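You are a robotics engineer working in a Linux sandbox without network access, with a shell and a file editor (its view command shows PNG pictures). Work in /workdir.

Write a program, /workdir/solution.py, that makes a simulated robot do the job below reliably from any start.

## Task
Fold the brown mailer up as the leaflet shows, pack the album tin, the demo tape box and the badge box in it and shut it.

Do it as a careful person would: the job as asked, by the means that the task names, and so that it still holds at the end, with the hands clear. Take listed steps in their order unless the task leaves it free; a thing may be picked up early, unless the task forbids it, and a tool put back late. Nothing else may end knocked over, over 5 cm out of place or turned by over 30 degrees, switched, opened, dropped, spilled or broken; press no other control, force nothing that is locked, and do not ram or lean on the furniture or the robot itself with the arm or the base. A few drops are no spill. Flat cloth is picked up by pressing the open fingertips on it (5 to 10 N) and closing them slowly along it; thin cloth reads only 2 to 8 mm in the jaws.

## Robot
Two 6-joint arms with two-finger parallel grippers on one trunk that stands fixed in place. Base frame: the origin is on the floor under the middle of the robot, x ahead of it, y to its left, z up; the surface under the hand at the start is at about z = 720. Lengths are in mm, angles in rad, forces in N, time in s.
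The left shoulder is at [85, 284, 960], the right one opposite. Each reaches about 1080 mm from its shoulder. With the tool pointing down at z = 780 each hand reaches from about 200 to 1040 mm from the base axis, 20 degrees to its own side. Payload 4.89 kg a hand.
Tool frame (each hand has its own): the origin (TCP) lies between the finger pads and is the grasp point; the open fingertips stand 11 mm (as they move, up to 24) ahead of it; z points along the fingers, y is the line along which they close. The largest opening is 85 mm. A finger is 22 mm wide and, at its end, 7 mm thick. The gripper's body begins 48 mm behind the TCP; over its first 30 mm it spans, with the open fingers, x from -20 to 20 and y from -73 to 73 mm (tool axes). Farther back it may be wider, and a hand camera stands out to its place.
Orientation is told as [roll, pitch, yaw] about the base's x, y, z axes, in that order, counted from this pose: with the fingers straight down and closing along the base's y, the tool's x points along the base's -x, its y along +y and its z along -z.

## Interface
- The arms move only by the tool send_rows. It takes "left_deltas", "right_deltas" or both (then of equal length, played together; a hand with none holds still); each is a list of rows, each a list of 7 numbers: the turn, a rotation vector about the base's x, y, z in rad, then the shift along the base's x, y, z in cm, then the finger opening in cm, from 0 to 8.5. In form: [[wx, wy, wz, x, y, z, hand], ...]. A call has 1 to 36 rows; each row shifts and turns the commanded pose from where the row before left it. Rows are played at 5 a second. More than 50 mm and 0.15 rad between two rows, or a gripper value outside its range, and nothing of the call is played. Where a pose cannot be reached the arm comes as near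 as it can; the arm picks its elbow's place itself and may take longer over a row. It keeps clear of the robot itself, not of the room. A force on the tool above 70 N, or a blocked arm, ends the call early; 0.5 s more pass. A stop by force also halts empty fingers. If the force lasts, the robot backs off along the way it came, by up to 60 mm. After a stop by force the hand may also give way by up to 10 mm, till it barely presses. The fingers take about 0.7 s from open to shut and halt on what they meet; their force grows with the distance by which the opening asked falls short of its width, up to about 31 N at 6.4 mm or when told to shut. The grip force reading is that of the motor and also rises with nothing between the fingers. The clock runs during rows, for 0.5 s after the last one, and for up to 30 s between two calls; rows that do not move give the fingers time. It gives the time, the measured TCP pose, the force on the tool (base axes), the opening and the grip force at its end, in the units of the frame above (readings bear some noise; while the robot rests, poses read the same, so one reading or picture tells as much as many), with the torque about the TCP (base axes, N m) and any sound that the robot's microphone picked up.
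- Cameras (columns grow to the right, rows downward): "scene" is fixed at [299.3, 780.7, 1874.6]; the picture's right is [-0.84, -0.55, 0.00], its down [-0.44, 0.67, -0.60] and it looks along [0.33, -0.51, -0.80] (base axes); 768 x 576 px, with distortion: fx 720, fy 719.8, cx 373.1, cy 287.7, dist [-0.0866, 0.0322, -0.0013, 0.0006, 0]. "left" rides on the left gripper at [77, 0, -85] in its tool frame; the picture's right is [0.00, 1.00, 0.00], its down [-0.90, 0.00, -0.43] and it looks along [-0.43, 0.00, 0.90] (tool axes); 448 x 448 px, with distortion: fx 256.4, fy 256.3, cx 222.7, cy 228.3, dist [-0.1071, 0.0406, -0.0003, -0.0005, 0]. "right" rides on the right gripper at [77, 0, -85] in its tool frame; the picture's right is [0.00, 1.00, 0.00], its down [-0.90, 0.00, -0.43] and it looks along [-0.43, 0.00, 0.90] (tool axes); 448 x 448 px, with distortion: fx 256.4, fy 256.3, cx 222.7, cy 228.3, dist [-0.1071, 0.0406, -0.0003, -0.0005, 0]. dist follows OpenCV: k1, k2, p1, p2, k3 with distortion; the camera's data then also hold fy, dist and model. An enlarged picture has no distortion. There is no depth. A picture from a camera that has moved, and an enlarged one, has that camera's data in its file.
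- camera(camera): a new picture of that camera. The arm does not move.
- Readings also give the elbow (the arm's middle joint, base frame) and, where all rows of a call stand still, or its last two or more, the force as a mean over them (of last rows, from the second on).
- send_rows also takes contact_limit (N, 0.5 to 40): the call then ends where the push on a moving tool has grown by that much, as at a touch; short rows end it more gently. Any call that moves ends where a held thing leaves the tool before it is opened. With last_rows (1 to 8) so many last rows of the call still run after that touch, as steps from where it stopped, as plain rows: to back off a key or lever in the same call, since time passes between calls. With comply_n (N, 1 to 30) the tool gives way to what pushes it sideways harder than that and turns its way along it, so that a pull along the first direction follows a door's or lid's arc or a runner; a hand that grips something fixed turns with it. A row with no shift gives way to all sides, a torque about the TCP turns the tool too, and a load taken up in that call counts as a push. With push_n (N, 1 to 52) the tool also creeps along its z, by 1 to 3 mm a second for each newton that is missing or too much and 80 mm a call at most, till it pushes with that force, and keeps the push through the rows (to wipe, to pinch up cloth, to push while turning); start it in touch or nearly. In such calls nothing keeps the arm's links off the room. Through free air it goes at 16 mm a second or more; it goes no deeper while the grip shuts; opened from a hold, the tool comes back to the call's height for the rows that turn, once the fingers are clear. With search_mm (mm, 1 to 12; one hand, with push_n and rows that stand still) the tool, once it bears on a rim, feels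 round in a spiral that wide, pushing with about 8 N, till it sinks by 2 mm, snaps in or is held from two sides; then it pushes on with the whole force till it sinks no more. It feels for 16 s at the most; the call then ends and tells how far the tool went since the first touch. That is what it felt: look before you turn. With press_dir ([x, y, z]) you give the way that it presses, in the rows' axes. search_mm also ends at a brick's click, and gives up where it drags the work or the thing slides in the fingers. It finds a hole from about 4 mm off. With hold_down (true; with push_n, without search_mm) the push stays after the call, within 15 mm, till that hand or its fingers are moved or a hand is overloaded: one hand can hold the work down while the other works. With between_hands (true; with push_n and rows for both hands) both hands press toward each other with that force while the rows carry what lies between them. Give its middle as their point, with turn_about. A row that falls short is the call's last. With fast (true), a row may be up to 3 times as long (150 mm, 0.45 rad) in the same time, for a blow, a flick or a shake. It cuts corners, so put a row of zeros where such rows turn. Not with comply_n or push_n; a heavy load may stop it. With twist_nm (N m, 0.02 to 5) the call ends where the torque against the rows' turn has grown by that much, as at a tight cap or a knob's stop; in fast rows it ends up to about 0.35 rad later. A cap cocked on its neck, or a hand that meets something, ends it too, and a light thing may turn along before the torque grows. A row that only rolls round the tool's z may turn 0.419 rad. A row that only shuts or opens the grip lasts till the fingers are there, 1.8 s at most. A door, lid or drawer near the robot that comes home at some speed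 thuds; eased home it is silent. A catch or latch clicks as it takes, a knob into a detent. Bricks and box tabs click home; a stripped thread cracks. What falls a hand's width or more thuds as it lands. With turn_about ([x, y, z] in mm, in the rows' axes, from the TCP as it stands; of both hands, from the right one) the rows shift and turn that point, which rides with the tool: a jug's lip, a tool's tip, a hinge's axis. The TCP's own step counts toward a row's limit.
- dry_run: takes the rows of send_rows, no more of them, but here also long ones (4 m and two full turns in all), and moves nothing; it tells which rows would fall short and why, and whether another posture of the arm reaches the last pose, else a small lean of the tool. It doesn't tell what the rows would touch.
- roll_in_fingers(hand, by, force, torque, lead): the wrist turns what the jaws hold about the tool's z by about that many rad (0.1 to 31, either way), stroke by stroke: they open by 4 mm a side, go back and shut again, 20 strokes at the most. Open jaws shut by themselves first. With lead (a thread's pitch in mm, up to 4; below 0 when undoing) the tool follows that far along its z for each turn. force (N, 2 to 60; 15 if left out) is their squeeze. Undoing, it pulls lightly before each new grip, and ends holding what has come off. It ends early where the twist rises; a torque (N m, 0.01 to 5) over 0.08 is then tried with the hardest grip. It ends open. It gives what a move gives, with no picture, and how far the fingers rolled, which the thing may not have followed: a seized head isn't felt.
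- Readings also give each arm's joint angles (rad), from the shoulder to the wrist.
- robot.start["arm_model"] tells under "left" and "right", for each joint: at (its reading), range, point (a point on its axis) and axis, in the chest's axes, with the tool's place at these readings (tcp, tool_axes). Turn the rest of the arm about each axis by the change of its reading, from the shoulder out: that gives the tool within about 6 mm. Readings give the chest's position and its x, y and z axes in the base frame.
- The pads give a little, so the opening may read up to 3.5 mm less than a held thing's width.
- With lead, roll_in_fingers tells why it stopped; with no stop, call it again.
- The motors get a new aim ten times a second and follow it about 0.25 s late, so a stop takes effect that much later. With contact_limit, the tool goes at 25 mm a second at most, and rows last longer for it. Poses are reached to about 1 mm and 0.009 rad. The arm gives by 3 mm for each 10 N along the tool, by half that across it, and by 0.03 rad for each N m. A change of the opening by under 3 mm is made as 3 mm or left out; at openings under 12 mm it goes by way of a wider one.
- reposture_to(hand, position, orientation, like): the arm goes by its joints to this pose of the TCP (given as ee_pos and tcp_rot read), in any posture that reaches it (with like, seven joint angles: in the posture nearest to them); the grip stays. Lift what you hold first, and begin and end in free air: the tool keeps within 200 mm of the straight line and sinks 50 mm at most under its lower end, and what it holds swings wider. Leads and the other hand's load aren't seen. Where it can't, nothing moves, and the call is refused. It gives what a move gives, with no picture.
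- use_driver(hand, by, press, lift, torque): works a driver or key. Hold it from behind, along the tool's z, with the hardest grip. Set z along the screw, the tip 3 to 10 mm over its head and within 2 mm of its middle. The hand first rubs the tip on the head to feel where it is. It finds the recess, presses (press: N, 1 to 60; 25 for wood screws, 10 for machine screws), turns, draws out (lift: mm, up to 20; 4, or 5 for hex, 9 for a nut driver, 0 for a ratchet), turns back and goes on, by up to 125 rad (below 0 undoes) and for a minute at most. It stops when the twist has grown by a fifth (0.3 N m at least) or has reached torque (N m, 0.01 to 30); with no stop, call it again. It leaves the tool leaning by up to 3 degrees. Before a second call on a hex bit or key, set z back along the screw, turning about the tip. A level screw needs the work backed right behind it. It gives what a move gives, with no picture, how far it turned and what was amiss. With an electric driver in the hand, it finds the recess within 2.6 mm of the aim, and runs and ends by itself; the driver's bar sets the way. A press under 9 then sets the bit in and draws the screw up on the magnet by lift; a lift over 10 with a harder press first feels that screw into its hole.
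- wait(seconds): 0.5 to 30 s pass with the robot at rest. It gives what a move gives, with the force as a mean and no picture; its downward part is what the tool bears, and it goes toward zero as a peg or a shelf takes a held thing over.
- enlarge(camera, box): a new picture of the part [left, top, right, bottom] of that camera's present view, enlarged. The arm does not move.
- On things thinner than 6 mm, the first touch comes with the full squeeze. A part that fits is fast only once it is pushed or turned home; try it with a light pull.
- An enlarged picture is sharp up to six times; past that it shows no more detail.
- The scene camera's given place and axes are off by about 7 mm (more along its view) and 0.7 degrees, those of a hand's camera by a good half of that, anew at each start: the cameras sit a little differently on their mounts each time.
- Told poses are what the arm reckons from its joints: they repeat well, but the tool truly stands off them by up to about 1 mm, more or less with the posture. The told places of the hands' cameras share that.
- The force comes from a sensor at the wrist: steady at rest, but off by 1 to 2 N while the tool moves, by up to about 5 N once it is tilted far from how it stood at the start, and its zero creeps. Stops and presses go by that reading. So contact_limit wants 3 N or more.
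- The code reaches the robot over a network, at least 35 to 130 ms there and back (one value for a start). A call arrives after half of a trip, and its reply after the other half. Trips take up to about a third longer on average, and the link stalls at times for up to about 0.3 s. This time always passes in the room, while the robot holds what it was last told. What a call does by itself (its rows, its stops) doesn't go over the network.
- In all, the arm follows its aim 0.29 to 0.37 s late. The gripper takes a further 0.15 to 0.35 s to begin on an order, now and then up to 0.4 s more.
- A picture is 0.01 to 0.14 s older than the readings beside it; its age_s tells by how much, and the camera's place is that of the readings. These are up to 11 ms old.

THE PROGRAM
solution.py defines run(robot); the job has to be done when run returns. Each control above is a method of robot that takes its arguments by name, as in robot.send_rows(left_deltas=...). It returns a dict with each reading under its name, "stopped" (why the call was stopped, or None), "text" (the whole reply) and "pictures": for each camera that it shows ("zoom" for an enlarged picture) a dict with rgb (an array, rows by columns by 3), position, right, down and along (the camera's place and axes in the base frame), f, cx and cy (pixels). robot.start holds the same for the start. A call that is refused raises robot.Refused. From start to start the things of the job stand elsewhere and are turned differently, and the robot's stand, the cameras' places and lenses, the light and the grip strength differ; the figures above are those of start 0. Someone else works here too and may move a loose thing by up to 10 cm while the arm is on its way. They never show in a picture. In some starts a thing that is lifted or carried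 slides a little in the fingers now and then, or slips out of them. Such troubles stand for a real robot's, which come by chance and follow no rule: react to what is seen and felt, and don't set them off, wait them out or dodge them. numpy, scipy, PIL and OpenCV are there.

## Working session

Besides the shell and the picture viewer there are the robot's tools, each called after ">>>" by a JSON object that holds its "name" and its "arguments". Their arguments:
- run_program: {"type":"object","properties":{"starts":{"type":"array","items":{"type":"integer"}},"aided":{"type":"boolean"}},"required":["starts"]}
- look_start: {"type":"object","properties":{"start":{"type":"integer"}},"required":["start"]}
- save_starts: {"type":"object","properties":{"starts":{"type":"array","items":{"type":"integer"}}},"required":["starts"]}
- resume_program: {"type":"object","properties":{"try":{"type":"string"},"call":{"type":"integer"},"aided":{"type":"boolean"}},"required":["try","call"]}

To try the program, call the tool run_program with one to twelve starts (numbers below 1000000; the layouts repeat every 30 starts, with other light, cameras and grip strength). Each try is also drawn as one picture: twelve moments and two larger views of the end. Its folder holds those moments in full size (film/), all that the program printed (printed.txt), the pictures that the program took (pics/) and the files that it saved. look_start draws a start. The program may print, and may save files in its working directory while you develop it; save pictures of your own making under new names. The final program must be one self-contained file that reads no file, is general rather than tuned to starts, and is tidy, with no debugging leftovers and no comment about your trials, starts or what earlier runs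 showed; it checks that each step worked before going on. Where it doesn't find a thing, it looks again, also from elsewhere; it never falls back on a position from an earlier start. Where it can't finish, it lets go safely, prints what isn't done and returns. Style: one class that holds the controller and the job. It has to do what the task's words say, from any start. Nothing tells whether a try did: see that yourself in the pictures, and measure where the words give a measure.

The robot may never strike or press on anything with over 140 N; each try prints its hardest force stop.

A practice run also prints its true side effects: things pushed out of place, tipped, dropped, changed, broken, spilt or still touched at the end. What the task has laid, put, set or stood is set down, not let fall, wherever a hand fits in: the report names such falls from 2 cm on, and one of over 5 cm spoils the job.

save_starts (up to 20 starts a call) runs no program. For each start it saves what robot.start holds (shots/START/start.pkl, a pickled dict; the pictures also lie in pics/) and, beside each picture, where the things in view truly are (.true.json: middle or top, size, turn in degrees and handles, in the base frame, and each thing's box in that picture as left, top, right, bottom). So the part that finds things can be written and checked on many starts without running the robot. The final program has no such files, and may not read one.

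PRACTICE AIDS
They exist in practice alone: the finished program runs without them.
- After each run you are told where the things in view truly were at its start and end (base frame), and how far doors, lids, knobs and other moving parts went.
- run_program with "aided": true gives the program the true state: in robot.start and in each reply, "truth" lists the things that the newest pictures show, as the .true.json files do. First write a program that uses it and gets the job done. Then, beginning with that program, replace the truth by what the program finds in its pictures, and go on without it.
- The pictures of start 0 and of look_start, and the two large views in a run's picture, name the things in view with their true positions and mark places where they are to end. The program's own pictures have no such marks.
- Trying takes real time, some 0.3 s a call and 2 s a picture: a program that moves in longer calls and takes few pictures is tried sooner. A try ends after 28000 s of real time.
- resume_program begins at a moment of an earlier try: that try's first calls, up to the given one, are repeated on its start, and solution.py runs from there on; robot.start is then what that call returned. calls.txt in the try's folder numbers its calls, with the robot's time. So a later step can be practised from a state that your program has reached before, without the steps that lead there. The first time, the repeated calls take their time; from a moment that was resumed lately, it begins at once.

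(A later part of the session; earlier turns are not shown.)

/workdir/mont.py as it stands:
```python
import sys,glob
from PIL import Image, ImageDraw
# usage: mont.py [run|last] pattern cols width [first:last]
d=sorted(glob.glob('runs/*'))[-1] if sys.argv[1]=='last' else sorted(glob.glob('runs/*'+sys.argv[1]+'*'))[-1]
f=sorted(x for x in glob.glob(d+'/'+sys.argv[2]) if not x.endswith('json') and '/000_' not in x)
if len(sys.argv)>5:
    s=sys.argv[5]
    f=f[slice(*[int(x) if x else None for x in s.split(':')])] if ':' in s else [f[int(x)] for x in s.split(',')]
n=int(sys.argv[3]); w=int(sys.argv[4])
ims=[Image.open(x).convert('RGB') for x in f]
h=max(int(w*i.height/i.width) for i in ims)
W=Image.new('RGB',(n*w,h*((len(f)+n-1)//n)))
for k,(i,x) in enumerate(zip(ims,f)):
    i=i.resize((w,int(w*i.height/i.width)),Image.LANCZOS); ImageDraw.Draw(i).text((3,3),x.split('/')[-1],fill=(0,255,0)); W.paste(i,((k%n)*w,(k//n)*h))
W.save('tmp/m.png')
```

```bash
cd /workdir && cat job.py && cat dev.py && cat exp.py && cat mk.sh last.sh
```

```text
import numpy as np
import cv2
from scipy.spatial.transform import Rotation

HANDS = ("left", "right")
SIDE = {"left": -1, "right": 1}
OTHER = {"left": "right", "right": "left"}
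ARM_FOOT = {"left": np.array([60, 420, 960]), "right": np.array([60, -420, 960])}
EX, EY, EZ = np.eye(3)
DOWN = np.diag([-1.0, 1.0, -1.0])


def unit(v):
    v = np.asarray(v, float)
    return v / np.linalg.norm(v)


def rigid(R=np.eye(3), p=(0, 0, 0)):
    T = np.eye(4)
    T[:3, :3], T[:3, 3] = R, p
    return T


def shift(x=0.0, y=0.0, z=0.0):
    return rigid(p=(x, y, z))


def turn(axis, deg, about=(0, 0, 0)):
    R = Rotation.from_rotvec(unit(axis) * np.radians(deg)).as_matrix()
    return rigid(R, np.asarray(about, float) - R @ about)


def apply(T, points):
    return np.asarray(points, float) @ T[:3, :3].T + T[:3, 3]


def tool(point, z, x, at=(0, 0, 0)):
    """Tool pose with its z and (roughly) its x as given and its own point `at` on `point`."""
    z = unit(z)
    y = unit(np.cross(z, x))
    R = np.c_[np.cross(y, z), y, z]
    return rigid(R, np.asarray(point, float) - R @ at)


def delta(A, B):
    """Rotation vector and shift that take pose A to pose B."""
    return np.r_[Rotation.from_matrix(B[:3, :3] @ A[:3, :3].T).as_rotvec(), B[:3, 3] - A[:3, 3]]


def between(A, B, part):
    d = delta(A, B) * part
    return rigid(Rotation.from_rotvec(d[:3]).as_matrix() @ A[:3, :3], A[:3, 3] + d[3:])


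def sin(deg):
    return np.sin(np.radians(deg))


def cos(deg):
    return np.cos(np.radians(deg))


def reach(opening):
    """How far the fingertips stand ahead of the TCP."""
    return np.sqrt(57 ** 2 - (opening / 2 - 5.5) ** 2) - 32.8


def poke(point, normal, z, x):
    """Pose of the shut fingertips, lying against a plane at `point` from the side of its `normal`."""
    T = tool(point, z, x, (0, 0, reach(0)))
    n = T[:3, :3].T @ normal
    return shift(*(np.asarray(normal) * (11 * abs(n[0]) + 7 * abs(n[1])))) @ T


def front(angle):
    return turn(-EX, angle, (0, -61.3, 1.5))


def back(angle):
    return turn(EX, angle, (0, 61.3, 1.5))


def lid(wall, angle):
    return back(wall) @ turn(EX, angle, (0, 133.6, 1.5))


def ear(wall, side, angle):
    return wall @ turn((0, -side, 0), angle, (90 * side, 0, 1.5))


class Job:
    def __init__(self, robot):
        self.robot = robot
        self.last = robot.start
        self.pose = {h: self.measured(h) for h in HANDS}
        self.grip = {h: min(85.0, self.last[h + "_width"]) for h in HANDS}

    def note(self, reply):
        if "left_ee_pos" in reply:
            self.last = reply
        return reply

    def measured(self, hand):
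        R = Rotation.from_euler("xyz", self.last[hand + "_tcp_rot"]).as_matrix()
        return rigid(R @ DOWN, self.last[hand + "_ee_pos"])

    def move(self, paths, step=45.0, spin=0.14, **options):
        """Plays {hand: [(pose, opening), ...]}; the hands reach their n-th waypoints together."""
        track = {h: [(self.pose[h], self.grip[h])] for h in paths}
        for k in range(max(len(p) for p in paths.values())):
            legs = {}
            for h, path in paths.items():
                (A, g0), (B, g1) = track[h][-1], path[k] if k < len(path) else (None, None)
                legs[h] = (A, A if B is None else B, g0, g0 if g1 is None else g1)
            n = int(np.ceil(max(1, *(np.linalg.norm(row[:3]) / spin for row in (delta(*l[:2]) for l in legs.values())),
                                *(np.linalg.norm(delta(*l[:2])[3:]) / step for l in legs.values()))))
            for h, (A, B, g0, g1) in legs.items():
                track[h] += [(between(A, B, i / n), g0 + (g1 - g0) * i / n) for i in range(1, n + 1)]
        for a in range(1, len(next(iter(track.values()))), 36):
            args = {}
            for h in paths:
                args[h + "_deltas"] = []
                for T, g in track[h][a:a + 36]:
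                    row = delta(self.pose[h], T)
                    args[h + "_deltas"].append([float(v) for v in (*row[:3], *(row[3:] / 10), g / 10)])
                    self.pose[h], self.grip[h] = T, g
            stopped = self.note(self.robot.send_rows(**args, **options))["stopped"]
            if stopped:
                for h in paths:
                    self.pose[h] = self.measured(h)
                return stopped
        return None

    def lift(self, hands, height):
        goal = {h: [(shift(z=height) @ self.pose[h], None)] for h in hands}
        if self.move(goal):
            self.move(goal)
        for h in hands:
            self.pose[h] = self.measured(h)

    def go(self, hand, *path, **options):
        return self.move({hand: list(path)}, **options)

    def press(self, hand, force, path, **options):
        stopped = self.go(hand, *path, push_n=force, press_dir=[0, 0, -1], **options)
        self.pose[hand] = self.measured(hand)
        return stopped

    def wall_grip(self, hand, angle):
        """Pinch on the front wall, in the mailer's frame."""
        s = SIDE[hand]
        return front(angle) @ tool((s * 50, -116, 1.5), (-s * sin(25), cos(25), 0), s * EX)

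    def slide_blank(self, goal):
        """Cages the flat blank by two opposite inner corners and slides it toward `goal`."""
        way = [between(self.box, goal, k / 20) for k in range(21)]
        best = (-1,)
        for corner in ((-1, 1), (1, 1), (-1, -1), (1, -1)):
            spots = {h: -SIDE[h] * np.array([*corner, 0]) * (154, 73, 0) for h in HANDS}
            count = 0
            for T in way:
                at = {h: apply(T, spots[h]) for h in HANDS}
                if at["left"][1] < at["right"][1] or any(np.hypot(*(at[h] - ARM_FOOT[h])[:2]) > 890 for h in HANDS):
                    break
                count += 1
            if count > best[0]:
                best = (count, spots)
        count, spots = best
        facing = -EY if way[count // 2][0, 1] > 0 else EY

        def tip(hand, T, gap, height):
            return T @ tool(spots[hand] + np.sign(spots[hand]) * gap + height * EZ, -EZ, facing, (0, 0, reach(0))), 0

        self.move({h: [tip(h, self.box, 14, 80), tip(h, self.box, 14, 8)] for h in HANDS})
        self.move({h: [tip(h, self.box, 14, 0.4), tip(h, self.box, 14, 0.4), tip(h, self.box, 2.5, 0.4)] for h in HANDS}, step=8)
        self.log("caged")
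        self.move({h: [tip(h, T, 2.5, 0.4) for T in way[2:count:2]] for h in HANDS}, step=12, spin=0.07)
        self.box = way[(count - 1) // 2 * 2]
        self.log("slid")
        self.move({h: [tip(h, self.box, 6, 0.4), tip(h, self.box, 6, 90)] for h in HANDS})
        self.log("off")

    def hold_base(self):
        hold = tool((-30, 36, 3), (0, -sin(15), -cos(15)), -EY, (-11, 0, reach(85)))
        self.go("left", (shift(z=60) @ self.box @ hold, 85), (shift(z=3) @ self.box @ hold, 85))
        self.press("left", 15, [(None, None)] * 5, hold_down=True)
        self.log("pressed")

    def fold_front(self):
        def stick(angle, radius=58):
            T = front(angle)
            return self.box @ poke(apply(T, (52, -61.3 - radius, 0)), -T[:3, 2], (0, sin(40), -cos(40)), -EY)
        ready = shift(*(-35 * self.box[:3, 1])) @ stick(-5, 68)
        self.go("right", (shift(z=90) @ ready, 0), (ready, 0))
        self.go("right", (stick(-2, 68), 0), step=12)
        self.log("under")
        self.go("right", *[(stick(a, np.interp(a, (0, 70), (68, 57))), 0) for a in (8, 20, 32, 44, 56, 68, 80, 92, 104, 116, 128)])
        self.go("right", *[(stick(a), 0) for a in (140, 150, 158, 166, 174, 174)]); self.log("front")
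        self.go("right", *[(stick(a), 0) for a in (165, 145, 125, 105, 85, 65)], (shift(z=70) @ stick(55), 0))
        self.log("rest")

    def take_wall(self, hand, angle, opening=40):
        grip = self.box @ self.wall_grip(hand, angle)
        self.go(hand, (grip @ shift(z=-55), opening), (grip, opening))
        self.go(hand, (None, 0))
        self.hold = self.wall_grip(hand, 0)
        self.log("pinched")

    def leave_wall(self, hand, opening=30):
        self.go(hand, (None, opening))
        self.go(hand, (self.pose[hand] @ shift(z=-55), None))

    def carry(self, box, angle):
        """The holder's waypoint that puts the mailer at `box` with its front wall at `angle`."""
        return box @ front(angle) @ self.hold, None

    def fold_back(self):
        def rolled(deg):
            return self.box @ turn(EY, deg, (147, 0, 0))

        def wing(wall, lean, roll=0):
            return rolled(roll) @ lid(wall, lean - wall) @ tool((-124, 208, 1.5), EX, EY), None

        def stick(angle, off=(0, 0, 0)):
            T = back(angle)
            point = apply(T, (25, 111, 0))
            return self.box @ shift(*off) @ poke(point, -T[:3, 2], (-0.5, -0.22, -0.84), (0.7, 0.7, 0)), 0

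        self.lift(["left"], 130)
        ready = wing(0, 0, 22)[0] @ shift(z=-60)
        self.go("left", (self.box @ tool((-170, 120, 200), (1, 0, -1), (1, 0, 1)), 70), (shift(z=30) @ ready, 70))
        self.go("right", self.carry(rolled(22), 84), spin=0.08)
        self.log("rolled")
        self.go("left", (ready, 70), wing(0, 0, 22))
        self.go("left", (None, 0))
        self.log("wing")
        way = [(a, np.interp(a, (0, 80, 130), (0, 80, 92)), np.interp(a, (10, 80), (22, 0))) for a in range(10, 131, 10)]
        self.move({"left": [wing(*w) for w in way], "right": [self.carry(rolled(w[2]), 84) for w in way]})
        self.log("back")
        self.leave_wall("right")
        round_wing = [(self.box @ shift(x=150) @ self.wall_grip("right", 84) @ shift(z=-55), 0), stick(130, (200, 40, 60)), stick(130, (0, 25, 25))]
        self.go("right", *round_wing)
        self.go("left", wing(135, 100))
        self.log("behind")
        for a, b in ((141, 144), (147, 154), (152, 162), (157, 169), (162, 175)):
            self.move({"left": [wing(a, 100 + (a - 135) * 0.3)], "right": [stick(b)]}); self.log("back")
        self.shot()
        self.move({"left": [wing(150, 104), wing(140, 98), wing(130, 92)], "right": [stick(150), stick(135), round_wing[2]]})
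        self.go("right", *round_wing[1::-1])
        self.take_wall("right", 84, 30)
        self.go("left", *[wing(a, b) for a, b in ((115, 96), (100, 104), (88, 116), (82, 122))])
        self.log("lid fwd")
        self.go("left", wing(85, 105), wing(85, 90))
        self.log("back rest")
        self.go("left", (None, 50))
        self.go("left", (self.pose["left"] @ shift(z=-60), None))
        self.log("level"); self.shot()

    def fold_ears(self, hand):
        s = SIDE[hand]
        for wall, row in ((back(84), 1), (front(85), -1)):
            def stick(angle, off=(0, 0, 0)):
                T = ear(wall, s, angle)
                radius, height = np.interp(angle, (0, 60), (48, 42)), np.interp(angle, (-60, 70), (25, 17))
                skew = np.interp(angle, (-60, 90), (-20, 20))
                z = (-s * cos(40) * cos(skew), row * cos(40) * sin(skew), -sin(40))
                point = apply(T, (s * (90 + radius), row * (61.3 + height), 0))
                return self.box @ shift(*off) @ poke(point, -T[:3, 2], z, -EY), 0
            self.go(hand, stick(-60, (s * 70, row * 25, 25)), stick(-60, (0, row * 12, 0)),
                    *[stick(a) for a in (-50, -25, 0, 20, 40, 60, 80, 100, 120, 135, 150, 160, 170, 170)])
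            self.log("ear")
            self.go(hand, *[stick(a) for a in (145, 120, 95, 70)], stick(70, (s * 70, 0, 25)))
            self.log("ear rest")

    def fold_side(self, hand):
        s, holder = SIDE[hand], OTHER[hand]

        def jaws(out, height, slope, opening, finger=1):
            """The edge of the outer fingertip (or, with -1, the inner one) at that place, the tool sloping inward."""
            T = tool((s * out, 0, height), (-s * cos(slope), 0, -sin(slope)), -EY)
            lower = np.sign(T[:3, 1] @ (s, 0, -1))
            return self.box @ T @ shift(0, -finger * lower * opening / 2, -reach(opening)), opening

        self.move({holder: [self.carry(self.box @ turn(EY, -s * 16, (-s * 93, 0, 0)), 85)], hand: [jaws(275, 70, 33, 0)]})
        self.go(hand, jaws(275, 34, 33, 0), jaws(220, 34, 33, 0))
        self.log("under")
        self.move({holder: [self.carry(self.box, 85)], hand: [jaws(205, 55, 33, 0), jaws(180, 80, 30, 0), jaws(160, 95, 28, 0)]}, step=20)
        self.go(hand, *[jaws(160, 95, 28, w, -1) for w in (15, 30, 45, 56, 56)])
        self.log("opened")
        self.go(hand, jaws(135, 46, 28, 56), step=15); self.log("in")
        self.go(hand, jaws(102, 48, 30, 56), step=15)
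        self.log("outer up"); self.shot(hand)
        self.go(hand, jaws(100, 48, 50, 56), jaws(99, 49, 70, 56)); self.log("70")
        self.go(hand, jaws(98, 48, 88, 56))
        self.log("over"); self.shot(hand)
        self.go(hand, jaws(97, 40, 90, 50), jaws(96, 32, 90, 42), jaws(96, 25, 90, 34), step=4)
        self.log("deep"); self.shot(hand)
        self.go(hand, jaws(96, 22, 90, 26), jaws(96, 20, 90, 18), step=3)
        self.log("near"); self.shot(hand)
        self.go(hand, (jaws(95, 20, 90, 9.3)[0], 0))
        self.log("shut"); self.shot(hand)
        self.go(hand, (None, 30))
        self.log("open")
        self.lift([hand], 90)
        self.log("off"); self.shot(hand)


SHORT = {'front wall':'F','back wall':'B','left front ear':'lfe','right front ear':'rfe','left back ear':'lbe','right back ear':'rbe','left outer wall':'Lo','right outer wall':'Ro','left wall top':'Lt','right wall top':'Rt','left inner wall':'Li','right inner wall':'Ri','lid':'lid','left lid wing':'lw','right lid wing':'rw','tuck flap':'tk'}
class Dev(Job):
    def __init__(s, robot):
        s.truth = {}; s.seen = {}; super().__init__(robot); s.f = open('log.txt', 'w'); s.note(robot.start)
        if 'brown mailer' in s.truth: s.box = s.truebox()
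        s.n = 0
    def note(s, r):
        s.n = getattr(s, 'n', 0) + 1
        for t in r.get('truth', None) or []: s.truth[t['name']] = t
        if r.get('stopped') and hasattr(s, 'f'): print('   STOP', r['stopped'][:150], file=s.f, flush=True)
        if hasattr(s, 'f'):
            for l in r.get('text', '').split('\n'):
                if any(w in l for w in ('sound', 'short', 'heard')): print('   |', l[:150], file=s.f, flush=True)
        return super().note(r)
    def truebox(s):
        t = s.truth['brown mailer']; return shift(t['centre'][0], t['centre'][1], 720) @ turn(EZ, t['yaw'])
    def log(s, tag=''):
        r = s.last; o = f"#{s.n} {tag} t{r['t']:.0f}"; B = getattr(s, 'box', np.eye(4)); Bi = np.linalg.inv(B)
        fm = lambda v: ','.join(f'{x:.0f}' for x in v)
        for h in HANDS:
            T = s.measured(h); F = B[:3, :3].T @ r[h + '_wrist_force']
            e = np.linalg.norm(T[:3, 3] - s.pose[h][:3, 3])
            if np.linalg.norm(F) > 2.5: o += f" {h[0].upper()}F[{fm(F)}]"
            if e > 1.5: o += f" {h[0].upper()}err{e:.0f}"
            if abs(r[h + '_width'] - s.grip[h]) > (2 if s.grip[h] else 3.5) or (s.grip[h] < 30 and .3 < r[h + '_width'] < 2.2): o += f" {h[0].upper()}w{r[h+'_width']:.1f}"
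        for t in r.get('truth', []):
            if t['name'] == 'brown mailer':
                o += f" M[{fm(apply(Bi, t['centre']))}],{t['yaw']:.0f},{t['tilt']}"
            k = SHORT.get(t['name'][13:])
            if k and abs(t['now'] - s.seen.get(k, 0)) > 0.9: o += f" {k}={t['now']:.0f}"; s.seen[k] = t['now']
        print(o, file=s.f, flush=True)
    def shot(s, cam='scene', at=(0, 30, 60), half=170):
        if cam != 'scene': return s.note(s.robot.camera(camera=cam))
        if not hasattr(s, 'sc'):
            s.sc = s.robot.start['pictures'].get('scene') or s.note(s.robot.camera(camera='scene'))['pictures']['scene']
        c = s.sc
        q = np.array([c['right'], c['down'], c['along']]) @ (apply(s.box, at) - c['position'])
        u, v = c['f'] * q[0] / q[2] + c['cx'], c['f'] * q[1] / q[2] + c['cy']; k = half * c['f'] / q[2]
        return s.note(s.robot.enlarge(camera='scene', box=[int(max(0,u - k * 4 / 3)), int(max(0,v - k)), int(min(767,u + k * 4 / 3)), int(min(575,v + k))]))


def run(robot):
    j = Dev(robot)
    j.slide_blank(shift(630, 260, 720) @ turn(EZ, -90))
    if 'truth' in j.last: j.box = j.truebox()
    j.hold_base()
    j.fold_front()
    if 'truth' in j.last: j.box = j.truebox()
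    j.take_wall('right', 84)
    j.fold_back()
    j.move({'right': [j.carry(j.box, 85)], 'left': [(j.box @ tool((-230, 60, 130), (cos(40), 0, -sin(40)), -EY), 0)]})
    j.log('ready')
    j.fold_ears('left')
    j.fold_side('left')
cat job.py dev.py exp.py > solution.py
d=$(ls -d runs/* | sort | tail -1); echo $d; cat $d/log.txt; ls $d/pics | grep png | tr '\n' ' '
```

```bash
cd /workdir && sh mk.sh && python3 mock.py 0 2>&1 | grep = | head
```

```text
  stopped = self.note(self.robot.send_rows(**args, **options))["stopped"]
caged        t4 Lz=0 Rz=0
slid         t9 Lz=0 Rz=0
off          t10 Lz=0 Rz=0
pressed      t13 Lz=6
front        t21 grip=17 Rz=8
rest         t23 grip=17
back         t53 Rz=7
```

>>> {"name": "run_program", "arguments": {"starts": [0], "aided": true}}

```text
start 0: the program ran to its end; ended at 119 s after 64 calls; force stops 0; side effects: band box front is still touched; picture: runs/019_start0/film.png
truly, at the start (base frame, mm): brown mailer middle [718.0, 236.0, 721.0], turned -103.0 degrees; album tin middle [639.0, -85.0, 728.0], turned 43.0 degrees; brown mailer inside top [721.0, 235.0, 723.0], turned -103.0 degrees; demo tape box middle [808.0, -11.0, 728.0], turned -162.0 degrees; badge box middle [939.0, -36.0, 728.0], turned -79.0 degrees; brown mailer left front ear middle [651.0, 373.0, 721.0], turned to -0.0 degrees (shut 90.0, open 0.0); red-dot key middle [678.0, -305.0, 730.0], turned -87.0 degrees; brown mailer front wall middle [623.0, 259.0, 721.0], turned to 0.0 degrees (shut 90.0, open 0.0); brown mailer right inner wall middle [669.0, 33.0, 721.0], turned to 0.0 degrees (shut 90.0, open 0.0); black-dot key middle [673.0, -370.0, 730.0], turned -92.0 degrees; brown mailer right wall top middle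 [678.0, 71.0, 721.0], turned to 0.0 degrees (shut 90.0, open 0.0); brown mailer left outer wall middle [748.0, 362.0, 721.0], turned to 0.0 degrees (shut 90.0, open 0.0); purple-dot key middle [848.0, -305.0, 730.0], turned -88.0 degrees; brown mailer right front ear middle [596.0, 144.0, 721.0], turned to -0.0 degrees (shut 90.0, open 0.0); brown mailer left wall top middle [757.0, 401.0, 721.0], turned to 0.0 degrees (shut 90.0, open 0.0); brown mailer left inner wall middle [766.0, 439.0, 721.0], turned to 0.0 degrees (shut 90.0, open 0.0)
truly, at the end (base frame, mm): brown mailer middle [643.0, 260.0, 723.0], turned -85.0 degrees; brown mailer inside top [647.0, 261.0, 725.0], turned -85.0 degrees; demo tape box middle [808.0, -11.0, 728.0], turned -162.0 degrees; badge box middle [939.0, -36.0, 728.0], turned -79.0 degrees; brown mailer front wall middle [578.0, 255.0, 760.0], turned to 82.7 degrees (shut 90.0, open 0.0); brown mailer left inner wall middle [635.0, 377.0, 810.0], turned to 55.4 degrees (shut 90.0, open 0.0); brown mailer right front ear middle [574.0, 140.0, 758.0], turned to -31.1 degrees (shut 90.0, open 0.0); brown mailer left wall top middle [632.0, 402.0, 781.0], turned to 30.5 degrees (shut 90.0, open 0.0); brown mailer left lid wing middle [728.0, 378.0, 850.0], turned to -0.3 degrees (shut 90.0, open 0.0); brown mailer left front ear middle [598.0, 348.0, 762.0], turned to 87.4 degrees (shut 90.0, open 0.0); brown mailer left back ear middle [680.0, 358.0, 763.0], turned to 82.5 degrees (shut 90.0, open 0.0); brown mailer left outer wall middle [633.0, 377.0, 750.0], turned to 49.0 degrees (shut 90.0, open 0.0); brown mailer right outer wall middle [655.0, 131.0, 724.0], turned to 0.1 degrees (shut 90.0, open 0.0); brown mailer lid middle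 [738.0, 269.0, 850.0], turned to 5.3 degrees (shut 90.0, open 0.0); brown mailer right wall top middle [659.0, 91.0, 724.0], turned to 1.1 degrees (shut 90.0, open 0.0); brown mailer back wall middle [715.0, 267.0, 757.0], turned to 74.2 degrees (shut 90.0, open 0.0)
truly, parts that move: brown mailer left front ear turns from 90 (shut) to 0 (open) degrees: -0 at the start, -46.8 to 169.5 on the way, 87.4 at the end; brown mailer front wall turns from 90 (shut) to 0 (open) degrees: 0 at the start, -0.2 to 153.2 on the way, 82.7 at the end; brown mailer right inner wall turns from 90 (shut) to 0 (open) degrees: 0 at the start, -0.1 to 4.4 on the way, 2.1 at the end; brown mailer right wall top turns from 90 (shut) to 0 (open) degrees: 0 at the start, -0.1 to 4.9 on the way, 1.1 at the end; brown mailer left outer wall turns from 90 (shut) to 0 (open) degrees: 0 at the start, 0 to 91.8 on the way, 49 at the end; brown mailer right front ear turns from 90 (shut) to 0 (open) degrees: -0 at the start, -46.8 to -0 on the way, -31.1 at the end; brown mailer left wall top turns from 90 (shut) to 0 (open) degrees: 0 at the start, 0 to 59.7 on the way, 30.5 at the end; brown mailer left inner wall turns from 90 (shut) to 0 (open) degrees: 0 at the start, 0 to 95.5 on the way, 55.4 at the end
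```

```bash
cd /workdir && sh last.sh; python3 mont.py last 'pics/*.png' 4 400
```

```text
runs/019_start0
#2 caged t4 M[-0,0,1],-103,0
#3 slid t9 RF[3,2,4] Rerr2 M[1,10,2],-87,0
#4 off t11 M[2,8,2],-87,0
#6 pressed t14 LF[0,-6,15] M[-0,0,1],-87,0
#8 under t18 LF[1,-1,13] Lerr2 RF[1,-4,-1] Rerr2 M[1,2,2],-86,0 F=7
#10 front t23 LF[-0,0,17] Lerr2 RF[2,-12,24] Rerr14 M[2,4,1],-85,0 F=153 rfe=-47 lfe=-47
#11 rest t25 LF[-0,-1,16] Lerr2 M[2,4,1],-85,0 F=80 rfe=-33 lfe=-33
#13 pinched t30 LF[0,-1,16] Lerr2 M[-0,0,1],-85,0 F=84
   STOP stopped in row 3 (left hand): the held thing left the tool; the commanded pose is now the measured one
#17 rolled t40 M[10,0,56],-85,22 Ro=10 Rt=5 Ri=4 rbe=1
#19 wing t43 RF[0,-2,-2] M[11,0,57],-85,22
#20 back t48 LF[-3,1,7] Lerr3 RF[4,-5,0] Rerr2 M[-1,-3,2],-84,0 lid=-32 Ro=1 rw=1 B=125 rbe=-0
#24 behind t55 LF[-3,0,5] Lerr3 M[-0,-3,2],-84,0 B=131 lid=-31
#25 back t56 LF[-3,-2,9] Lerr3 RF[0,2,2] Rerr2 M[-1,-5,1],-85,0 B=137 lid=-35 rbe=-2 lbe=-2 F=80
#26 back t57 LF[-3,-2,13] Lerr5 RF[2,4,7] Rerr5 M[-1,-5,1],-86,0 B=141 lid=-36 rbe=-7 lbe=-7
#27 back t58 LF[-2,-3,19] Lerr6 Lw3.7 RF[2,6,11] Rerr7 M[-1,-5,1],-86,0 lw=1 B=145 lid=-38 rbe=-15 lbe=-15
#28 back t59 LF[-3,-4,26] Lerr8 Lw3.7 RF[0,6,15] Rerr10 M[-1,-5,1],-86,0 B=148 rbe=-24 lbe=-24
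#29 back t60 LF[-5,-6,28] Lerr9 Lw4.1 RF[2,5,20] Rerr12 M[-1,-5,1],-86,0 B=152 rbe=-33 lid=-40 lbe=-33
#34 pinched t68 LF[-2,1,2] M[-1,-2,2],-84,0 lw=-1 F=84 rfe=-29 lbe=-15 lid=-34 B=127 rbe=-15
#35 lid fwd t70 LF[1,-4,0] RF[-2,3,-1] M[0,1,2],-85,0 lid=33 B=87
#36 back rest t72 M[-0,0,3],-85,1 lid=5 B=84 Rt=1
#38 level t75 Lerr2 M[-0,0,2],-85,0 B=83
#40 ready t78 Lerr2 M[-1,0,2],-85,0
#41 ear t83 M[1,1,2],-85,0 lbe=160 B=74
#42 ear rest t84 Lerr2 M[-0,0,2],-85,0 lbe=82
#43 ear t89 Lerr2 M[-0,0,2],-85,0 lfe=170
#44 ear rest t91 Lerr2 M[-0,0,2],-85,0 lfe=88
#46 under t94 Lerr2 RF[-2,0,3] Rerr3 M[7,0,28],-85,12 F=86 rfe=-31 Ro=7 Rt=2 rbe=-14 Ri=2
#48 opened t98 Lerr2 M[1,1,3],-85,1 Li=4 Lt=5 Lo=55 Ro=0 Rt=1
#49 in t99 Lerr2 M[1,1,3],-85,1 Lo=80 lbe=86
#50 outer up t100 LF[-5,1,2] Lerr3 RF[4,-1,0] Rerr2 M[2,1,2],-86,1 Lt=18 Li=11 Lo=92 lfe=110 lbe=96
#52 70 t103 LF[0,-0,6] Lerr3 Lw59.8 RF[2,-1,0] Rerr2 M[2,1,3],-86,1 Lt=60 Li=33 Lo=90 lfe=90 lbe=99
#53 over t104 LF[0,-1,4] Lerr4 Lw61.2 M[1,1,2],-86,1 Lt=58 Li=38 Lo=89 lfe=90 lbe=96
#55 deep t107 LF[1,-0,7] Lerr4 Lw50.7 M[1,1,3],-85,1 Lo=88 Li=79 Lt=45 lbe=89 F=84
   STOP stopped in row 4 (left hand): the held thing left the tool; the commanded pose is now the measured one
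#57 near t109 LF[1,-1,3] Lw49.6 Rerr2 M[-2,1,3],-85,1 Li=87 Lt=41
   STOP stopped in row 1 (left hand): the held thing left the tool; the commanded pose is now the measured one
#59 shut t110 LF[3,-3,5] Lw48.3 RF[-2,1,-2] Rerr5 M[-4,2,4],-85,1 Li=94 Lt=38 B=74
#61 open t117 LF[2,-1,-0] Lw47.9 Rerr5 M[-4,1,3],-85,1 Li=96
   STOP stopped in row 2 (left hand): the held thing left the tool; the commanded pose is now the measured one
#63 off t119 Rerr4 M[-4,1,3],-85,1 F=83 Li=55 Lt=30 lfe=87 lbe=82 Lo=49
000_left.png 000_right.png 000_scene.png 038_zoom.png 049_zoom.png 065_left.png 069_left.png 071_left.png 074_left.png 076_left.png 081_left.png 
```

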